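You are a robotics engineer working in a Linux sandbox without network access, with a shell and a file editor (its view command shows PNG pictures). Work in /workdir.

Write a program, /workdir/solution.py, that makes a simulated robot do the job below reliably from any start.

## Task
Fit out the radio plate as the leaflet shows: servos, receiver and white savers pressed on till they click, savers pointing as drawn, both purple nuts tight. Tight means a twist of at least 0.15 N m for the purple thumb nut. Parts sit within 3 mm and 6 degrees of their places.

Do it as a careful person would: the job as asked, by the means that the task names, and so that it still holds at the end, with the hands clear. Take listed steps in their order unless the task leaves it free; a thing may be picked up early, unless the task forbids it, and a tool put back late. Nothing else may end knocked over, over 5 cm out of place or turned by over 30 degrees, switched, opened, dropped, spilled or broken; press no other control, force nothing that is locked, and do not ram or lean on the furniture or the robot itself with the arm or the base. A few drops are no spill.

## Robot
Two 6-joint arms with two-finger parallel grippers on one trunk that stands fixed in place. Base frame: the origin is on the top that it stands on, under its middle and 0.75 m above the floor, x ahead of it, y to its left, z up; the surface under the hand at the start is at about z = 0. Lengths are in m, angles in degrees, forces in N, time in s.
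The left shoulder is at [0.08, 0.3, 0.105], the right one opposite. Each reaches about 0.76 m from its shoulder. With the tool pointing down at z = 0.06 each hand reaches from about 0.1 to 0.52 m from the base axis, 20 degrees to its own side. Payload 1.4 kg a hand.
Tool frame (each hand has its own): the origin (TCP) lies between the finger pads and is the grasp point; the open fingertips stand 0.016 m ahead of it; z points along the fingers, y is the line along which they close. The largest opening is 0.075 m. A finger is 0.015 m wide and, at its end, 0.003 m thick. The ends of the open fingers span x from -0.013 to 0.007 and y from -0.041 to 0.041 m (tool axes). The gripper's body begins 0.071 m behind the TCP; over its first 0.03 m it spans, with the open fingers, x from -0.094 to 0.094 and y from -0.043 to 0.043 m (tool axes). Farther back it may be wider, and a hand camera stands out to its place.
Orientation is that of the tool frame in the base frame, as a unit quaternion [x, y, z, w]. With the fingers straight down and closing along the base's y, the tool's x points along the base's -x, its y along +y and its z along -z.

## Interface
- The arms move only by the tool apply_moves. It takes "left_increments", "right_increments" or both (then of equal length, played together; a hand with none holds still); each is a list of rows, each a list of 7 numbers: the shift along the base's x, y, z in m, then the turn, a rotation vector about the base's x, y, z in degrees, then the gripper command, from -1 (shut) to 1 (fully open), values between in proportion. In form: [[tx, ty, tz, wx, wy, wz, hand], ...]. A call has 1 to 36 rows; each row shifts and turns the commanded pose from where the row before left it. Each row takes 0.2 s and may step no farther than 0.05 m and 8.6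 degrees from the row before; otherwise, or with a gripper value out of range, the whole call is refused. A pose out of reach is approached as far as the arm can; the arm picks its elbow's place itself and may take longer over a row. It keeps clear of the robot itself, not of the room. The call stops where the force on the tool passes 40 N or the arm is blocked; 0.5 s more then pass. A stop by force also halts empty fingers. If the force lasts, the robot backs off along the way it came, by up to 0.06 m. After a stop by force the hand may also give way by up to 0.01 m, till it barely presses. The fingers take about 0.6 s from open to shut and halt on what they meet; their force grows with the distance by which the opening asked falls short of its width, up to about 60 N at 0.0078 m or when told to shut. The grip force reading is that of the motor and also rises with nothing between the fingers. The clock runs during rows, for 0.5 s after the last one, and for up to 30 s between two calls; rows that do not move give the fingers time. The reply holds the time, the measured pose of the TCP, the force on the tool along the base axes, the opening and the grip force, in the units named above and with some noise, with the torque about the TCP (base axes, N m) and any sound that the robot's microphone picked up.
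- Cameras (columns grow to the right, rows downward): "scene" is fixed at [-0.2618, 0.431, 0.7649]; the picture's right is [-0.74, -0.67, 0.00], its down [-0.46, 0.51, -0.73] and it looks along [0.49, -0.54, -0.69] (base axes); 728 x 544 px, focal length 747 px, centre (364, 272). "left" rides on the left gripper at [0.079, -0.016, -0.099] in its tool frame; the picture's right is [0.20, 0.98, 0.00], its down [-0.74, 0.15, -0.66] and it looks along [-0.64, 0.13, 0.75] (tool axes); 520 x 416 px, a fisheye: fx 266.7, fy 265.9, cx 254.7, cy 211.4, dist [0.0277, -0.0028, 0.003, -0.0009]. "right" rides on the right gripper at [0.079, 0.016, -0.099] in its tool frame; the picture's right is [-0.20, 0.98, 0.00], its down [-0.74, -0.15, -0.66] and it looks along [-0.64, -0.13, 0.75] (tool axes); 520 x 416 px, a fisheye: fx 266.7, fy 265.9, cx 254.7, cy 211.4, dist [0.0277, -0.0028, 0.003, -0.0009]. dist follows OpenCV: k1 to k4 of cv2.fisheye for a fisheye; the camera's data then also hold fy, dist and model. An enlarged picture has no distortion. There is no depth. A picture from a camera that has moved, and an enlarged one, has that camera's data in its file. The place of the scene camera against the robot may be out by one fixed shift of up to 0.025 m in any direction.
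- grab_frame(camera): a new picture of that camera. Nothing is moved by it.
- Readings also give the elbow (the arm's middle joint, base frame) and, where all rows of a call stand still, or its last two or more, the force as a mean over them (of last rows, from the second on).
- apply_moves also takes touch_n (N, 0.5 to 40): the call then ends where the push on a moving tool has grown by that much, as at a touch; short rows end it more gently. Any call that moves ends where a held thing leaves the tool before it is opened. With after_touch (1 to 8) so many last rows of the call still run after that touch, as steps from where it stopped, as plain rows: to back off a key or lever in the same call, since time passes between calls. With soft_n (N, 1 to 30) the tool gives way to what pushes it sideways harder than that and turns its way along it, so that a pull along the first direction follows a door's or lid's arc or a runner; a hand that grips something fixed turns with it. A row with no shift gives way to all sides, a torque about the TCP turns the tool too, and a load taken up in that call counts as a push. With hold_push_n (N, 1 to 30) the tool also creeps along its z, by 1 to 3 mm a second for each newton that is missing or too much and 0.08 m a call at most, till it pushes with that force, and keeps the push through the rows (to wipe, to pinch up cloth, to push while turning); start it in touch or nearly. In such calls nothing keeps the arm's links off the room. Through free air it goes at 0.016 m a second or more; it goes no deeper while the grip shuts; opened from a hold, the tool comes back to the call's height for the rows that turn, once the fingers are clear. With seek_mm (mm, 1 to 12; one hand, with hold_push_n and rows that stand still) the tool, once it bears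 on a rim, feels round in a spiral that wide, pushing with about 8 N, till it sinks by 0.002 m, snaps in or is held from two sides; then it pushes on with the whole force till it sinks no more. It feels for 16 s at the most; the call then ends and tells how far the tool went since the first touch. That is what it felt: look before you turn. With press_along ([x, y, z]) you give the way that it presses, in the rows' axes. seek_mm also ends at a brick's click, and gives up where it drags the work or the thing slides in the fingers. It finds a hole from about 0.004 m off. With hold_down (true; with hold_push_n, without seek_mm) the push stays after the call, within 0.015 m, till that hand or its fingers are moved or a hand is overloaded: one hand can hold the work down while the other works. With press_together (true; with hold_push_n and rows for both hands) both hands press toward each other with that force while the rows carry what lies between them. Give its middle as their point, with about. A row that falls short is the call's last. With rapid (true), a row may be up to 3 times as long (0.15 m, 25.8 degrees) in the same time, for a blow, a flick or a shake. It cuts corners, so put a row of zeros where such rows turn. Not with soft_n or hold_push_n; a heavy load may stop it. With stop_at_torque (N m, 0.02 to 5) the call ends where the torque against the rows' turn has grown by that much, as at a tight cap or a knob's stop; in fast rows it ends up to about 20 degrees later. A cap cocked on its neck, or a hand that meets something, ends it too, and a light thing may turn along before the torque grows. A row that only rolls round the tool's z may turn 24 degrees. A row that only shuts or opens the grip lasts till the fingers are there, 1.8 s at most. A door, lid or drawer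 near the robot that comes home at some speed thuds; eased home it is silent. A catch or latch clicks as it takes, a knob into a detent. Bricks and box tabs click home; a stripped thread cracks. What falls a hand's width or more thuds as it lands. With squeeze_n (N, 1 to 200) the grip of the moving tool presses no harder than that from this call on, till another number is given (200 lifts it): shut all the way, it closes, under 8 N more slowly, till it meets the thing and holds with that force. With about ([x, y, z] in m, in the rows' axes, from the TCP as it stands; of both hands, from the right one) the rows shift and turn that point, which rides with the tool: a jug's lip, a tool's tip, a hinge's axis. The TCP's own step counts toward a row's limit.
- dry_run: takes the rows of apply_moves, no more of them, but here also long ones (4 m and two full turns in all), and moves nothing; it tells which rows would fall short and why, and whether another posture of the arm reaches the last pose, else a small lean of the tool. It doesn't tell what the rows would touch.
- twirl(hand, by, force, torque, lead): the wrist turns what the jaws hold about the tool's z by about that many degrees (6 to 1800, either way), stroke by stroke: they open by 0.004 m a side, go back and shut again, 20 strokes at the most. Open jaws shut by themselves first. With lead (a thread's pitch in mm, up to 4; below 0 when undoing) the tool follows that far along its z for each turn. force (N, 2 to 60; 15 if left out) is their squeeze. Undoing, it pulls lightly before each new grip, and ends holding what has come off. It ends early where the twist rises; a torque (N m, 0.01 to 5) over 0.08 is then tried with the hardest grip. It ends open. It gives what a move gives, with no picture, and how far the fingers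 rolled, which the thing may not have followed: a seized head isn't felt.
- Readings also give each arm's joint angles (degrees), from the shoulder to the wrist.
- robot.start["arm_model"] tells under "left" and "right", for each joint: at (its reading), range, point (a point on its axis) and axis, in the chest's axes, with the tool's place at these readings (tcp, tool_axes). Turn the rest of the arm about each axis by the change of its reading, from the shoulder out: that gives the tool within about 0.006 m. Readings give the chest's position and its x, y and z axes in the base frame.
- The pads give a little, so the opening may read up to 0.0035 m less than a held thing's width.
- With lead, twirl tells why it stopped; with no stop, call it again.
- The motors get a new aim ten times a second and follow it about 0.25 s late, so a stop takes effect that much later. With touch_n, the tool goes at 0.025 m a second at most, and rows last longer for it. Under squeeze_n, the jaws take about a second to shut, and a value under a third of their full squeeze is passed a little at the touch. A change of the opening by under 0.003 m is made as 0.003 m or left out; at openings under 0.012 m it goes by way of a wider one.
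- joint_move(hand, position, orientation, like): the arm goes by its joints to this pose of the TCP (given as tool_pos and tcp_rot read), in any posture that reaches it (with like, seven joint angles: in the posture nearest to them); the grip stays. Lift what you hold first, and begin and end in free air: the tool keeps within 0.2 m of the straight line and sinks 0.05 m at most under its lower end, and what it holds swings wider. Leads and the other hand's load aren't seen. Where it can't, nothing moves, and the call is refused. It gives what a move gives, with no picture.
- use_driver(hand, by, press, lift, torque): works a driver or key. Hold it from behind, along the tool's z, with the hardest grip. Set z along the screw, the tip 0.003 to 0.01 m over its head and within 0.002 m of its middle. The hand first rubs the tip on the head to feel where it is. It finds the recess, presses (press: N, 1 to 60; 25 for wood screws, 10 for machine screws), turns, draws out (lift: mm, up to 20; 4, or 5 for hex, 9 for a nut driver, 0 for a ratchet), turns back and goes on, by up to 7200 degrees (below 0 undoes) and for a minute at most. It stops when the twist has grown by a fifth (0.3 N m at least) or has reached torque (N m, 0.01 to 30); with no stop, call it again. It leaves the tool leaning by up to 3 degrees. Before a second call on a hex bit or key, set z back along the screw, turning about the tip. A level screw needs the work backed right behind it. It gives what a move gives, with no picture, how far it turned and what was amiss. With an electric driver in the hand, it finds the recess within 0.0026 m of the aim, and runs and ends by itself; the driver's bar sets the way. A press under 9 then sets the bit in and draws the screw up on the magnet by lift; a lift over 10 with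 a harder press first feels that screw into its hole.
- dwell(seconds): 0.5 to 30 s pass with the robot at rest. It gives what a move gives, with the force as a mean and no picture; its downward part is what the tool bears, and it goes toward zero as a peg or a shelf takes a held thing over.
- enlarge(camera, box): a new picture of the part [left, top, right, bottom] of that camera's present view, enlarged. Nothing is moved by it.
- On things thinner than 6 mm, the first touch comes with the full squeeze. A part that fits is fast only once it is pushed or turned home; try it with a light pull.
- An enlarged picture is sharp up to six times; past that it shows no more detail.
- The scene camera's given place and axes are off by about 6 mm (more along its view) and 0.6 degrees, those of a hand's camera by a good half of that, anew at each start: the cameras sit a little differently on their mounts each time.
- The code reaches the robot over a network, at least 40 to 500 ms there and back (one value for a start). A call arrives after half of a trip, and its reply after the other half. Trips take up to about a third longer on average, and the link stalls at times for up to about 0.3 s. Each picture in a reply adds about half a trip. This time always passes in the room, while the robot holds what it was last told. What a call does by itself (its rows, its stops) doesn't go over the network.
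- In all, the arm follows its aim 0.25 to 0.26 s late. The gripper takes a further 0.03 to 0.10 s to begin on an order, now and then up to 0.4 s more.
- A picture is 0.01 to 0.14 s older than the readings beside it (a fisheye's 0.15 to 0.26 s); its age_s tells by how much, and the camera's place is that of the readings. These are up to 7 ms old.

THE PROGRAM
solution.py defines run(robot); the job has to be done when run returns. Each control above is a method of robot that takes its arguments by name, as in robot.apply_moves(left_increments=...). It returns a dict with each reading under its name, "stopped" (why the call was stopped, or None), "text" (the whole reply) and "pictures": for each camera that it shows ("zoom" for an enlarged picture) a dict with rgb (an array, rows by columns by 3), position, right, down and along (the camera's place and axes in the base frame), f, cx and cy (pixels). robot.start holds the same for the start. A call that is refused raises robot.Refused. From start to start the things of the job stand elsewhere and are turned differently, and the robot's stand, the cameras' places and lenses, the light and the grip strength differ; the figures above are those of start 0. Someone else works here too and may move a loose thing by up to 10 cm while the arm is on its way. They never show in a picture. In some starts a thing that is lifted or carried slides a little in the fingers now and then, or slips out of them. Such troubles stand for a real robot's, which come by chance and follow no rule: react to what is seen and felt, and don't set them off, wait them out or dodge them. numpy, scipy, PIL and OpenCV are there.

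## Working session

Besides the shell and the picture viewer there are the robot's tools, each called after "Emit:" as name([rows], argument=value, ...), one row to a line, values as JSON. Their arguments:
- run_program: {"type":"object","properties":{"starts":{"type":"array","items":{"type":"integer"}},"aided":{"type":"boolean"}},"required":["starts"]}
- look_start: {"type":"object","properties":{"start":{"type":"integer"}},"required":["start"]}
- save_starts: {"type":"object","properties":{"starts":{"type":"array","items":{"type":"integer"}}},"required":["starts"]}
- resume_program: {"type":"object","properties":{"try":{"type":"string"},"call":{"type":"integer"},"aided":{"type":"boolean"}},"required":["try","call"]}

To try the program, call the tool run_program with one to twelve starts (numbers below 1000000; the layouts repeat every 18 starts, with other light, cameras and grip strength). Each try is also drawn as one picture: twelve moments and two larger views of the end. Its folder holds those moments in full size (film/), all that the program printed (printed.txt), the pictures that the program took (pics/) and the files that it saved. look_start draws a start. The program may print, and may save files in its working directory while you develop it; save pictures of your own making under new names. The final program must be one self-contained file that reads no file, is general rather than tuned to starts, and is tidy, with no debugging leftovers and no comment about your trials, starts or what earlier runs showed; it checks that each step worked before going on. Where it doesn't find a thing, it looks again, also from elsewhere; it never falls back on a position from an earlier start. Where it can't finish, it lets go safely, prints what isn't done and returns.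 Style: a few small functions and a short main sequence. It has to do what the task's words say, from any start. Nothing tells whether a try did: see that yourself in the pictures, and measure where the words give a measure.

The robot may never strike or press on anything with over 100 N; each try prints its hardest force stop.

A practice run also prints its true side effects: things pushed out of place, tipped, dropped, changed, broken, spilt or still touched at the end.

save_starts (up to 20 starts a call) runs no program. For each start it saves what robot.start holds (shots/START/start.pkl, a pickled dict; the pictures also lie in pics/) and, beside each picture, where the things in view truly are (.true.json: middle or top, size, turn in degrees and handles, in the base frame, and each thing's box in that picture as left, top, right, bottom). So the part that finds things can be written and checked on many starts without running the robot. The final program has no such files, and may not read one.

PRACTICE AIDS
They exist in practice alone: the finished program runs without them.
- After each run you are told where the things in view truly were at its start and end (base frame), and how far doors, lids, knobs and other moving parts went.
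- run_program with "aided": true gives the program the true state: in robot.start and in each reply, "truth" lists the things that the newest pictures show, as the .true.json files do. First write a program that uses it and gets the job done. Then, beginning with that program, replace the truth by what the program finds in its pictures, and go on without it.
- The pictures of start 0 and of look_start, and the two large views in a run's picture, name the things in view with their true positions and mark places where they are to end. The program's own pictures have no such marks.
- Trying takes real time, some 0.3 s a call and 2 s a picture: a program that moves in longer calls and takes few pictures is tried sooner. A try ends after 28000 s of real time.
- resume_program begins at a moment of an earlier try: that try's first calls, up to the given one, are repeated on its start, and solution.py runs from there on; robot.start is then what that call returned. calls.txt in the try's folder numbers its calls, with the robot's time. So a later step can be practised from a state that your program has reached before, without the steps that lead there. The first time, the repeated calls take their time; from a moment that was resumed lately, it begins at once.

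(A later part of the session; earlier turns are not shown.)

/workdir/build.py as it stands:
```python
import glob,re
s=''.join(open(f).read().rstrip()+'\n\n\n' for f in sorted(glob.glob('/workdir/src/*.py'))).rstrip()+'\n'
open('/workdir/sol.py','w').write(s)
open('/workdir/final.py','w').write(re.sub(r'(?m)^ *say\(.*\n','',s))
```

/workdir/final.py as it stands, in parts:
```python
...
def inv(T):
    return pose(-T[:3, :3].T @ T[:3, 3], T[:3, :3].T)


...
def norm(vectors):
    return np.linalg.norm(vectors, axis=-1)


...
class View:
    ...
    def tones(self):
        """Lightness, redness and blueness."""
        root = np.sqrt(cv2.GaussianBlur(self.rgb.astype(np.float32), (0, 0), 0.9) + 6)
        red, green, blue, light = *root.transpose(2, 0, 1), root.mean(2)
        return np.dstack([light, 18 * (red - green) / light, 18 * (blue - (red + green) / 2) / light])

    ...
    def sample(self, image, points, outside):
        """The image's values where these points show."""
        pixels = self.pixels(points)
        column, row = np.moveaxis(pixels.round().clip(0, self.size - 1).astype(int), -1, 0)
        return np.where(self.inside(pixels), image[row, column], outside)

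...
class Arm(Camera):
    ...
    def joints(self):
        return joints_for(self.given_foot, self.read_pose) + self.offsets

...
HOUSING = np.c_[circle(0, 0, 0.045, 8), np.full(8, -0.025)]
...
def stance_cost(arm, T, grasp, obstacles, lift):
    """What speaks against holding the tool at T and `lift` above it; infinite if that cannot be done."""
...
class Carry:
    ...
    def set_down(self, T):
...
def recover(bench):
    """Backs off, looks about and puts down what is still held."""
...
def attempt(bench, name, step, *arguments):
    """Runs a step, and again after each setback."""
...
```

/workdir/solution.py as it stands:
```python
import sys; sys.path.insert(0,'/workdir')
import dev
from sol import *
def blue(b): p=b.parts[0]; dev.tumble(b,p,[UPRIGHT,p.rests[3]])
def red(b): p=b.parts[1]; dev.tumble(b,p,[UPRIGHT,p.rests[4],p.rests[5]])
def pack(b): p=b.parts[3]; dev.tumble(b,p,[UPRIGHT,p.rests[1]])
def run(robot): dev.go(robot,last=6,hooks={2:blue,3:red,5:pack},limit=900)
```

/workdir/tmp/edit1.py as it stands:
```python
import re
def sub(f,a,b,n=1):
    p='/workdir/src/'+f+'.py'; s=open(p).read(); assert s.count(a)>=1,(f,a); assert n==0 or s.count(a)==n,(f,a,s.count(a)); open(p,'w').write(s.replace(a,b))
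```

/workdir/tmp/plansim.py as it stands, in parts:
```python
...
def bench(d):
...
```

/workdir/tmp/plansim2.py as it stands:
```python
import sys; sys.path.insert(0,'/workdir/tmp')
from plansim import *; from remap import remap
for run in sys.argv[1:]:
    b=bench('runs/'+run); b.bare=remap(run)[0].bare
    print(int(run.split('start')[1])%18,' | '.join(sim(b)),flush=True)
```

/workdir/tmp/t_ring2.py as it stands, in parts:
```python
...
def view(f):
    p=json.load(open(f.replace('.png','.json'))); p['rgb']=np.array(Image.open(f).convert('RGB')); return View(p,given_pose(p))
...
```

```bash
cd /workdir; cat src/j_nuts.py src/k_main.py; cat src/a_geometry.py; cat dev.py
```

```text
# ---------------------------------------------------------------- the nuts

TWIST_LOOSE, TWIST_TIGHT, NOTCH = 0.18, 0.38, 3 * DEG


def stroke_for(bench, arm, nut, place, held, lift=0.0):
    """The longest run of places, a notch apart, through which the arm can turn a nut clockwise."""
    obstacles, longest, run, roll = bench.obstacles(nut), [], [], -np.inf
    for angle in np.arange(0, 600 * DEG, NOTCH):
        T = bench.plate @ raised(place, 1.5 * MM) @ flat(0, 0, -angle) @ inv(held)
        roll, last_roll = joints_for(arm.foot, T)[5], roll
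        free = abs(roll) < 100 * DEG and stance_cost(arm, T, nut.grasps[0], obstacles, 0 if run else lift) < 7
        run = (run if roll > last_roll else []) + [place @ flat(0, 0, -angle)] if free else []
        longest = max(longest, run, key=len)
    return longest


def wind(arm, poses):
    """Turns the tool through the poses: briskly, but notch by notch while it feels a twist.

    Gives the angle turned, and whether the nut came tight."""
    path, k, easy, stiff, hard = [joints_for(arm.foot, T) for T in poses], 1, 0, 0, 0
    while k < len(path) and hard < 2 and stiff < 12:
        if easy < 3:
            arm.follow([path[k]])
            twist = arm.reply[arm.name + "_moment"][2]
            say('twist', k, twist)
            easy, stiff = (easy + 1, 0) if twist < TWIST_LOOSE else (0, stiff + 1)
            k, hard = k + 1, hard + 1 if twist > TWIST_TIGHT else 0
        else:
            arm.follow(path[k:k + 4] + path[k + 4:-1:2] + path[-1:], stop_at_torque=0.25)
            k, easy = max(k + 1, np.abs(np.array(path)[:, 5] - arm.joints[5]).argmin() + 2), 0
    arm.relax()
    return k * NOTCH, hard == 2


def start_nut(bench, nut, place):
    """Sets a nut on its stud and gives it a first turn."""
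    carry = fetch(bench, nut, place)
    stroke = stroke_for(bench, carry.arm, nut, place, carry.held, 0.022)
    if not stroke:
        raise Setback("no room to turn it")
    carry.approach(stroke[0])
    height = carry.enter(stroke[0])
    nut.place = place
    nut.turned, _ = wind(carry.arm, [raised(carry.plate @ T, height - 0.002) @ inv(carry.held) for T in stroke])
    carry.let_go(0.016)


def turn_nut(bench, nut):
    """One stroke on a nut that is on its stud; tells whether it came tight."""
    choices = [(arm, grasp, stroke_for(bench, arm, nut, nut.place, inv(grasp.pose)))
               for arm in bench.arms for grasp in nut.grasps[:3]]
    arm, grasp, stroke = max(choices, key=lambda c: len(c[2]) * (3 - 2 * c[0].parked) / (1 + abs(c[1].tilt) / 30))
    if not stroke:
        raise Setback("no room to turn it")
    bench.calibrate(arm)
    arm.opening = grasp.opening
    start = bench.plate @ stroke[0] @ grasp.pose
    bench.travel(arm, start, start[2, 3] + 0.024)
    plate = bench.see_plate(arm, near=nut.place)
    poses = [raised(plate @ place @ grasp.pose, max(0.5, 2 - 0.2 * k) * MM) for k, place in enumerate(stroke)]
    arm.land(poses[0], 1 * MM, 3)
    arm.grip(0)
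    if abs(arm.width - grasp.width + MM) > 3 * MM:
        raise Setback("the grasp missed")
    angle, tight = wind(arm, poses)
    nut.turned += angle
    say('NUT', nut.place[1, 3], round(nut.turned / DEG), tight)
    arm.grip(grasp.opening)
    arm.glide(raised(arm.tool, 0.022))
    return tight


def tighten(bench, nuts):
    """Runs the nuts down by turns, since the bar would tip on the battery, and tries each once more at the end."""
    for _ in range(2):
        loose = list(nuts)
        while loose:
            nut = min(loose, key=lambda nut: nut.turned)
            if nut.turned > 10 * 2 * np.pi:
                raise Setback("a nut does not come tight")
            if turn_nut(bench, nut):
                if nut.turned < 4 * 2 * np.pi:
                    raise Setback("a nut binds before it is down")
                loose.remove(nut)


# ---------------------------------------------------------------- the job

TRIES = 20


def recover(bench):
    """Backs off, looks about and puts down what is still held."""
    for arm in bench.arms:
        if not arm.carry or arm.carry.part.place is not None or arm.width < 4 * MM:
            arm.carry = None
            arm.grip(max(arm.opening, arm.width + 0.012))
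        if not arm.parked:
            arm.relax()
            arm.joint_play = JOINT_PLAY.copy()
            if not (arm.carry and arm.carry.draw_out(0.03)):
                arm.back_off()
    bench.take_stock()
    for carry in [arm.carry for arm in bench.arms if arm.carry]:
        carry.put_aside()


def attempt(bench, name, step, *arguments):
    """Runs a step, and again after each setback."""
    for number in range(TRIES):
        try:
            if number:
                recover(bench)
            return step(bench, *arguments)
        except Setback as setback:
            say('SETBACK', setback)
            print(f"Setback with {name}: {setback}.")
    raise Setback("too many setbacks")


def run(robot):
    parts = [servo("blue"), servo("red"), receiver(), battery(), bar(), nut(), nut(), saver(), saver()]
    steering, throttle, radio, pack, clamp, *nuts, first_saver, second_saver = parts
    steps = [("finding the plate and the parts", Bench.get_ready),
             ("the steering servo", fit, steering, in_plate(-74, 0, 16)),
             ("the speed servo", fit, throttle, in_plate(-30, 0, 16)),
             ("the receiver", fit, radio, in_plate(14, 0, 43.5)),
             ("the battery", fit, pack, in_plate(66, 0, 43.5)),
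             ("the battery bar", fit, clamp, in_plate(66, 0, 72.5)),
             ("the first nut", start_nut, nuts[0], in_plate(66, 35, 80.5)),
             ("the second nut", start_nut, nuts[1], in_plate(66, -35, 80.5)),
             ("tightening the nuts", tighten, nuts),
             ("the steering saver", fit, first_saver, in_plate(-74, -10, 56)),
             ("the speed saver", fit, second_saver, in_plate(-30, -10, 56))]
    bench = Bench(robot, parts)
    try:
        while steps:
            attempt(bench, *steps[0])
            steps.pop(0)
        print("The radio plate is fitted out.")
    except (Setback, robot.Refused) as trouble:
        print(f"Not done ({trouble}): {', '.join(name for name, *_ in steps)}.")
        with suppress(Setback, robot.Refused):
            recover(bench)
    for arm in bench.arms:
        with suppress(Setback, robot.Refused):
            bench.park(arm)
"""Fits out the radio plate: servos, receiver, battery, bar, thumb nuts and servo savers.

Models of the parts are matched to the edges in enlarged pictures. The plate serves to calibrate
the arms, and every part is measured in the fingers, against the plate, before it is put in.
"""
from contextlib import suppress
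from copy import copy
from functools import cached_property, lru_cache
from itertools import product

import cv2
import numpy as np
from scipy.linalg import block_diag
from scipy.ndimage import distance_transform_edt, median_filter
from scipy.spatial import ConvexHull
from scipy.spatial.distance import cdist
from scipy.spatial.transform import Rotation

MM, DEG = 0.001, np.pi / 180
X, Y, Z = np.eye(3)


class Setback(Exception):
    """A step did not work out; the part in question is looked for and tried again."""


# ---------------------------------------------------------------- poses

def turn(vector):
    return cv2.Rodrigues(np.asarray(vector, float))[0]


def pose(place=(0, 0, 0), axes=np.eye(3)):
    T = np.eye(4)
    T[:3, :3], T[:3, 3] = axes, place
    return T


def flat(x, y, yaw=0.0, z=0.0):
    return pose((x, y, z), turn(yaw * Z))


def inv(T):
    return pose(-T[:3, :3].T @ T[:3, 3], T[:3, :3].T)


def put(T, points):
    return np.asarray(points) @ T[:3, :3].T + T[:3, 3]


def gap(A, B):
    """The shift and the turn that take pose A to pose B."""
    return np.r_[B[:3, 3] - A[:3, 3], Rotation.from_matrix(B[:3, :3] @ A[:3, :3].T).as_rotvec()]


def nudge(T, step):
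    return pose(T[:3, 3] + step[:3], turn(step[3:]) @ T[:3, :3])


def raised(T, height):
    return pose(T[:3, 3] + height * Z, T[:3, :3])


def turned(T, vector, about):
    return pose(about, turn(vector)) @ pose(-np.asarray(about)) @ T


def norm(vectors):
    return np.linalg.norm(vectors, axis=-1)


def unit(vectors):
    return vectors / (norm(vectors)[..., None] + 1e-12)


def trust(shift_mm, turn_deg):
    """Information matrix of a pose that is known to within these standard deviations."""
    return np.diag(np.r_[np.ones(3) * shift_mm * MM, np.ones(3) * turn_deg * DEG] ** -2.0)


# ---------------------------------------------------------------- kinematics

FOOT = np.array([0.06, 0.3, 0.105])
JOINT_RANGE = np.radians([[-145, 145], [-88, 118], [22, 175], [-88, 88], [2, 178], [-118, 118]])
SHOULDER, UPPER_ARM, FOREARM, WRIST = 0.02, 0.264, np.array([0.245, 0, 0.06]), 0.074
WRIST_TO_TCP = np.array([-0.044, 0, -0.1663])
DOWN = np.diag([-1.0, 1, -1])


def linkage(foot, q):
    """Pose of the tool, and a point on each joint's axis with that axis."""
    base = turn(q[0] * Z)
    upper = base @ turn(q[1] * Y)
    fore = upper @ turn((q[2] - np.pi / 2) * Y)
    wrist = fore @ turn((q[3] - np.pi / 2) * Y)
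    hand = wrist @ turn((np.pi / 2 - q[4]) * X) @ turn(-q[5] * Z)
    points = np.cumsum([foot, SHOULDER * base[:, 0], UPPER_ARM * upper[:, 2], fore @ FOREARM,
                        -WRIST * wrist[:, 2], np.zeros(3)], axis=0)
    axes = np.array([Z, base[:, 1], base[:, 1], base[:, 1], -wrist[:, 0], -hand[:, 2]])
    return pose(points[5] + hand @ WRIST_TO_TCP, hand @ DOWN), points, axes


def tool_at(foot, q):
    return linkage(foot, q)[0]


def jacobian(foot, q):
    T, points, axes = linkage(foot, q)
    return np.vstack([np.cross(axes, T[:3, 3] - points).T, axes.T])


def joints_for(foot, T):
    """Joint angles for a tool pose; out of reach, the elbow comes out straight and so out of range."""
    hand = T[:3, :3] @ DOWN
    centre = T[:3, 3] - hand @ WRIST_TO_TCP - foot
    swing = np.arctan2(centre[1], centre[0])
    M = turn(-swing * Z) @ hand
    pitch = np.arctan2(M[0, 2], M[2, 2])
    out = np.hypot(centre[0], centre[1]) - SHOULDER + WRIST * np.sin(pitch)
    up = centre[2] + WRIST * np.cos(pitch)
    a, b, d = UPPER_ARM, np.hypot(FOREARM[0], FOREARM[2]), np.hypot(out, up)
    at_shoulder, at_elbow, sideways = np.arccos(np.clip(
        [(a * a + d * d - b * b) / (2 * a * d), (a * a + b * b - d * d) / (2 * a * b), -M[1, 2]], -1, 1))
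    shoulder = np.arctan2(out, up) - at_shoulder
    elbow = np.pi - at_elbow + np.arctan2(FOREARM[2], FOREARM[0])
    return np.array([swing, shoulder, elbow, pitch + np.pi - shoulder - elbow, sideways,
                     -np.arctan2(M[1, 0], M[1, 1])])


"""Development hooks: logging and overlays."""
import sys,time,os,pickle,traceback; sys.path.insert(0,'/workdir')
import sol
from sol import *
from harness import Log
from PIL import Image
np.set_printoptions(precision=1,suppress=True,linewidth=250)
U=np.r_[[MM]*3,[DEG]*3]
class S: n=0; robot=None; bench=None; step=0; truth={}
def say(*a):
    with open('log.txt','a') as f: print('[%d]'%S.robot.n,*a,file=f)
sol.say=say; sol.U=U
def overlay(tag,view,items,screens=()):
    img=view.rgb.copy()
    for shape,T in items:
        for u in visible_edges(shape,T,view,screens)[1]: cv2.circle(img,tuple(np.round(u*16).astype(int)),10,(0,255,0),-1,cv2.LINE_AA,4)
    cv2.putText(img,'%d %s'%(S.robot.n,tag),(3,16),0,.55,(255,0,255),2)
    os.makedirs('ov',exist_ok=True); Image.fromarray(img).save('ov/%04d_%s.jpg'%(S.robot.n,tag.split()[0]),quality=85)
best={}
_M=Match.__init__
def M(self,sightings,start,prior,expected=None,screens=(),**k):
    _M(self,sightings,start,prior,expected,screens,**k)
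    if 'm' not in best or self.score>best['m'].score: best.update(m=self,s=sightings,screens=screens,n=S.robot.n)
Match.__init__=M
def watch(cls,name,show):
    f=getattr(cls,name)
    def g(*a,**k):
        best.clear(); out=None; t=time.time(); ok=False
        try:
            out=f(*a,**k); ok=True; return out
        finally:
            if 'm' in best:
                m=best['m']; shape,view=best['s'][0]; overlay('%s %.2f'%(name,m.score),view,[(shape,m.pose)],best['screens'])
                if name.startswith('see'):
                    pic={k:v for k,v in S.pic.items() if k!='rgb'}
                    with open('fits.pkl','ab') as f_: pickle.dump(dict(n=S.robot.n,what=name,shape=getattr(shape,'tag','plate'),pic=pic,cam=view.pose,pose=m.pose,score=m.score,plate=a[0].plate,tool=a[1].tool,width=a[1].width),f_)
                say(name,'score %.2f/%d'%(m.score,m.support),show(out,*a) if ok else 'FAILED','%.1fs'%(time.time()-t))
    setattr(cls,name,g)
watch(Arm,'find_mount',lambda o,arm:arm.mount[:3,3]/MM)
watch(Bench,'match_plate',lambda o,b:b.state[18:]/[MM,MM,DEG])
watch(Bench,'identify',lambda o,b,c,part,s:part.name)
watch(Bench,'see_plate',lambda o,b,arm,*a:(gap(b.plate,o)/U,b.state[18:]/[MM,MM,DEG],arm.offsets/DEG,(arm.foot-arm.given_foot)/MM))
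watch(Bench,'see_loose',lambda o,b,arm,part,*a:part.middle/MM)
watch(Bench,'see_held',lambda o,b,arm,part,held:gap(held,o)/U)
watch(Bench,'see_placed',lambda o,*a:'')
_call=Arm.call
PLAIN=('stops so far','left_','right_','chest','t:','right joints','left joints')
def call(self,control,**k):
    if S.robot.n>S.limit: say('CALL LIMIT'); raise Stop()
    r=_call(self,control,**k); extra=[l for l in r['text'].split('\n') if not l.startswith(PLAIN)]
    if extra: say('  >>',control,' | '.join(extra))
    return r
Arm.call=call
def wrap(robot):
    S.robot=Log(robot); return S.robot
def tell(robot,*keys):
    r=robot.grab_frame(camera='scene')
    say('truth',[(t['name'][:9],t['centre'],t['yaw'],t['tilt']) for t in r.get('truth',[]) if t['name'].startswith(keys)])
_View=View.__init__
def V(self,picture,cam):
    _View(self,picture,cam); S.pic=picture
View.__init__=V
_Part=Part.__init__
def P_(self,name,shape,*a,**k):
    _Part(self,name,shape,*a,**k); shape.tag=name.split()[1]
Part.__init__=P_
_off=Carry.offset
def off(self,place):
    o=_off(self,place); say('OFF',self.part.name[:8],o/U,'F',self.arm.reply[self.arm.name+'_contact_force'],'de %.1f'%(self.depth_error/MM)); return o
Carry.offset=off
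_press=Arm.press
def press(self,f):
    T=self.tool; _press(self,f); say('press',f,gap(T,self.tool)/U,self.reply[self.name+'_contact_force'])
Arm.press=press
def mapimg(b,name):
    o=b.obstacles(); img=np.zeros((*GRID_SIZE,3),np.uint8); img[b.bare]=(200,170,110); img[~b.bare]=np.clip(o.unseen[~b.bare,None]*[900,0,0]+60,0,255); img[o.known>0]=(0,0,255)
    Image.fromarray(img[::-1,::-1][60:430,130:800]).save(name)
def checkpoint(tag,b):
    hold=[b.scene,*b.arms]; r=b.scene.robot
    for a in hold: a.robot=None
    pickle.dump(b,open('ck_%s.pkl'%tag,'wb')); say('CHECKPOINT',tag)
    for a in hold: a.robot=r
def restore(robot,run,tag):
    """The bench as saved, with freshly built parts."""
    b=pickle.load(open('/workdir/runs/%s/ck_%s.pkl'%(run,tag),'rb'))
    for a in [b.scene,*b.arms]: a.robot=robot
    return b
_attempt=sol.attempt
def attempt(bench,name,step,*a):
    if S.step==0 and getattr(S,'resume',None):
        old=restore(S.robot,S.resume[0],S.resume[1])
        for p,q in zip(bench.parts,old.parts): p.pose,p.place,p.turned=q.pose,q.place,getattr(q,'turned',0)
        old.parts=bench.parts; bench.__dict__.update(old.__dict__)
    S.step+=1; S.bench=bench
    if S.step in S.hooks: S.hooks[S.step](bench)
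    if getattr(S,'resume',None) and S.step<=S.resume[1]: return
    if S.step>S.last: raise Stop()
    if S.step in S.skip: return
    say('STEP',S.step,'t',max(x.reply['t'] for x in bench.arms)); _attempt(bench,name,step,*a); checkpoint(S.step,bench)
    if S.step==1:
        mapimg(bench,'map.png'); T=S.robot.start.get('truth',[])
        for p in bench.parts:
            if p.pose is None: say('FOUND',p.name,None); continue
            c=[t for t in T if t['name'].startswith(p.colour)]
            if c:
                t=min(c,key=lambda t:norm(p.middle-t['centre'])); say('FOUND',p.name,(p.middle-t['centre'])/MM,'yaw %d'%((np.arctan2(*p.pose[1::-1,1])/DEG-90-t['yaw']+180)%360-180))
sol.attempt=attempt
class Stop(Exception): pass
def tumble(bench,part,rests):
    """Lays the part in each of these rests in turn, then forgets where it is."""
    for rest in rests:
        for _ in range(6):
            try:
                if part.pose is None: bench.search([part])
                now=part.rest_of(part.pose)
                if now is rest: break
                ob=bench.obstacles(part); arm=bench.arms[0]; spots=free_spots(ob,part)
                C=lambda T,g: stance_cost(arm,T@g.pose,g,ob,0.03)
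                G=[g for g in part.grasps if g.rest is now or g.rest is rest]
                ends=[min(((C(T,g),k,T) for k,T in enumerate(T for s in spots for T in part.lyings(s,[rest],15))),key=lambda e:e[0]) for g in G]
                c,g,T=min(((C(part.pose,g)+e[0],g,e[2]) for g,e in zip(G,ends)),key=lambda e:e[0])
                if c>15:
                    mids=[T for s in spots for T in part.lyings(s,[now],15)]
                    on=[min(C(T,g)+e[0] for g,e in zip(G,ends)) for T in mids]
                    c,g,T=min(((C(part.pose,g)+C(T,g)+o,g,T) for g in G if g.rest is now and C(part.pose,g)<15 for T,o in zip(mids,on) if o<15),key=lambda e:e[0])
                say('TUMBLE',part.name,c,g.tilt,T[2,:3],T[:3,3]/MM)
                Carry(bench,part,arm,g,0,0).set_down(T)
            except Setback as e: say('tumble setback',e); recover(bench)
    for a in bench.arms: bench.park(a)
    tell(S.robot,part.colour); part.pose=None
def go(robot,last=99,resume=None,skip=(),limit=1100,hooks={},fresh=False):
    S.last,S.resume,S.skip,S.limit,S.hooks=last,resume,skip,limit,hooks
    robot=wrap(robot)
    if fresh:
        start=dict(robot.dwell(seconds=.5)); start['pictures']={c:robot.grab_frame(camera=c)['pictures'][c] for c in ('scene','left','right')}; robot.start=start
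    try: sol.run(robot)
    except Stop: pass
    except Exception: say(traceback.format_exc()); print(traceback.format_exc()[-600:])
```

```bash
cd /workdir; cp -r src tmp/src_v12; cd tmp; cat > e100.py <<'EOF'
from edit1 import sub
sub('e_room','''        points = np.vstack([points, *(HOUSING + at''','''        room = min(room, norm(np.linspace(joints[2], joints[3], 12)[:, :2]).min() - FOREARM_TO_TRUNK)
        points = np.vstack([points, *(HOUSING + at''')
sub('e_room','''PARKED = np.radians''','''FOREARM_TO_TRUNK = 0.052
PARKED = np.radians''')
sub('i_carry','''        """Sets the part down on a free spot, in whichever way suits the arm best."""''','''        """Sets the part down on a free spot, in one of the ways that suit the arm best."""''')
sub('i_carry','''        self.set_down(min(places, key=lambda T: stance_cost(self.arm, T @ inv(self.held), self.grasp, obstacles, 0.03)))
''','''        costs = [stance_cost(self.arm, T @ inv(self.held), self.grasp, obstacles, 0.03) for T in places]
        self.set_down(places[np.argmin(costs + self.bench.random.uniform(0, 3, len(places)))])
''')
sub('k_main','''        with suppress(Setback, robot.Refused):
            recover(bench)
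''','''        with suppress(Setback, robot.Refused):
            attempt(bench, "letting go", recover)
''')
sub('f_parts','''                return 0.015 + 0.001 * round(rolled[2, 2])
            light = view.sample(view.tones[..., 0], points, 1).astype(np.float32)
            return (cv2.morphologyEx(light, cv2.MORPH_BLACKHAT, np.ones((9, 9))) > 0.03 * light).mean()
''','''                known_blank = any(rolled[:3, 2] @ side > 0.9 for side in self.blank_sides)
                return 0.015 + 0.001 * round(rolled[2, 2]) - 0.003 * known_blank
            light = view.sample(view.tones[..., 0], points, 1).astype(np.float32)
            inked = (cv2.morphologyEx(light, cv2.MORPH_BLACKHAT, np.ones((9, 9))) > 0.03 * light).mean()
            self.blank_sides += [rolled[:3, 2]] * int(inked < 0.012)
            return inked
''')
sub('f_parts','''        self.pose = self.place = None
''','''        self.pose, self.place, self.blank_sides = None, None, []
''')
sub('i_carry','''        arm.carry, self.seen, taken_at = self, meant, arm.tool
''','''        arm.carry, self.seen, part.blank_sides, taken_at = self, meant, [], arm.tool
''')
EOF
../py e100.py; cd ..; python3 build.py; awk 'length>120' final.py; time ./py tmp/plansim2.py $(cat tmp/all18.txt)
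```

```text
0 r54/-40(2,2)>r20/0(1,0) | r38/0(0,0)>r54/-45(2,1)>r20/0(0,1) | r26/0(0,1) | r29/0(0,1) | r18/0(1,1) | r24/0(0,1) st243 | r24/0(2,2) st207 | r15/0(0,0) | r15/0(0,0)
1 r38/0(0,0)>r54/-45(2,1)>l20/0(2,2) | r40/0(0,0)>r54/-40(2,2)>r20/0(0,3) | r36/0(2,1) | r29/0(0,1) | r18/0(1,2) | r24/0(0,1) st216 | r24/0(0,1) st150 | r15/-12(0,1) | r15/-12(0,1)
2 r40/0(0,0)>r54/-45(2,1)>r20/0(0,0) | l54/-40(8,4)>r20/0(0,1) | r36/0(0,0) | r29/0(0,2) | r18/0(1,1) | r24/0(0,1) st246 | r24/0(0,2) st204 | r15/0(0,0) | r15/0(0,0)
3 r38/-12(0,0)>r54/40(2,2)>r20/0(0,0) | l54/-40(8,4)>r20/0(0,1) | r36/-24(0,0)>r36/0(0,0) | r29/0(0,1) | r18/0(1,1) | r24/0(0,1) st246 | r24/12(0,2) st261 | r15/12(2,2) | r15/0(0,0)
4 r40/12(0,1)>r54/40(2,2)>r20/0(0,0) | l38/-24(4,3)>r54/40(2,2)>r20/0(0,1) | r36/0(0,1) | r29/0(0,1) | r18/12(4,2) | r24/0(0,1) st216 | r24/0(0,1) st234 | r15/0(0,0) | l15/-12(2,4)
5 r43/24(4,1)>r54/40(4,2)>r20/0(0,0) | l54/-40(4,4)>r20/0(0,1) | r26/-24(0,0)>r36/0(0,1) | r29/0(0,1) | r18/0(1,3) | r24/0(0,2) st201 | r24/0(1,1) st213 | r15/0(1,0) | l15/-24(3,3)>r15/0(0,0)
6 r40/-12(0,0)>r54/-45(2,1)>r20/0(0,0) | r38/0(0,0)>r54/-45(2,1)>r20/0(0,1) | r26/-24(5,0)>r36/0(0,0) | r29/0(0,1) | r18/0(1,1) | l24/-12(2,2)>r24/0(0,1) st237 | r24/-12(0,0) st237 | r15/0(1,0) | l15/0(2,3)
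7 r38/0(0,0)>r54/-45(2,1)>r20/0(0,0) | r43/-12(1,1)>r54/-45(2,1)>r20/0(0,1) | r36/-12(0,0) | r29/0(0,1) | r18/12+0,10(4,1) | r24/0(2,1) st243 | r24/0(0,1) st243 | r15/0(1,1) | r15/0(1,0)
8 r40/0(0,0)>r54/-45(2,1)>r20/0(0,0) | r38/-12(1,0)>r54/-45(2,1)>r20/0(0,1) | r36/24(1,0)>r36/0(0,1) | r52/30(2,1)>r29/0(0,1) | r18/0(1,2) | r24/0(0,1) st213 | r24/12(6,0) st216 | r15/0(0,0) | r15/0(0,0)
9 r54/-40(2,2)>r20/0(0,0) | r54/-40(3,2)>r20/0(0,1) | r36/0(0,0) | r29/0(0,1) | r18/0(1,1) | r24/0(0,1) st249 | r24/0(4,1) st243 | r15/0(1,0) | r15/-12(0,0)
10 r54/-45(2,2)>r20/0(0,2) | l54/-40(4,4)>r20/0(0,1) | r36/0(0,1) | r29/0(1,1) | r18/0(1,1) | r24/0(0,1) st231 | r24/0(0,1) st237 | r15/0(0,1) | r15/0(0,1)
11 l54/-40(8,4)>r20/0(0,1) | r38/-12(0,0)>r54/40(2,2)>r20/0(0,1) | l26/-12(2,3) | r29/0(0,1) | l18/-24+0,20(5,3)>r18/0(2,1) | r24/0(0,1) st234 | r24/0(0,1) st240 | r15/0(1,1) | r15/-12(1,0)
12 r54/-45(2,2)>r20/0(0,0) | r38/-12(0,0)>r54/40(2,2)>r20/0(0,1) | r26/0(0,1) | r29/0(0,1) | r18/0(1,1) | r24/0(0,1) st249 | r24/-12(0,0) st225 | r15/0(0,0) | r15/0(0,0)
13 r54/-40(2,2)>r20/0(1,0) | r54/-45(2,1)>r20/-12(0,1) | r36/0(0,0) | r29/0(0,1) | r18/0(1,1) | r24/0(0,1) st225 | r24/0(1,1) st153 | r15/0(0,0) | r15/0(0,0)
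14 r38/-12(0,0)>r54/40(2,2)>r20/0(0,0) | l54/-40(8,4)>r20/0(0,1) | r36/0(0,0) | r29/0(2,1) | r18/0(1,1) | r24/0(0,1) st216 | r24/0(1,1) st240 | r15/0(1,0) | r15/0(4,0)
15 r54/-45(2,1)>r20/-12(0,0) | r54/-40(2,2)>r20/-12(0,1) | r26/0(0,1) | r52/30(1,1)>r29/0(0,1) | r18/0(8,1) | r24/0(2,1) st213 | r24/0(1,1) st234 | r15/0(2,1) | r15/0(0,1)
16 r54/40(4,2)>r20/0(0,0) | r38/-12(0,0)>r54/40(2,2)>r20/0(0,1) | r36/0(0,0) | r29/0(2,1) | r18/0(1,1) | l24/0(2,4) st222 | r24/0(5,1) st162 | r15/0(1,0) | r15/0(0,0)
17 r40/-12(0,0)>r54/-45(2,1)>r20/0(0,0) | r38/-12(0,0)>r54/-45(2,1)>r20/0(0,1) | r36/0(0,0) | r29/0(1,1) | r18/-12(8,1) | r24/0(0,1) st255 | r24/0(1,1) st246 | r15/0(2,0) | r15/0(0,0)
real	6m19.037s
user	6m20.777s
sys	0m2.504s
```

```bash
cd /workdir; cp final.py solution.py; cp final.py tmp/final_v13.py; ./py -c "import ast;ast.parse(open('solution.py').read())"; grep -n "say(\|open(" solution.py | head; wc solution.py
```

```text
 1728 10544 83897 solution.py
```

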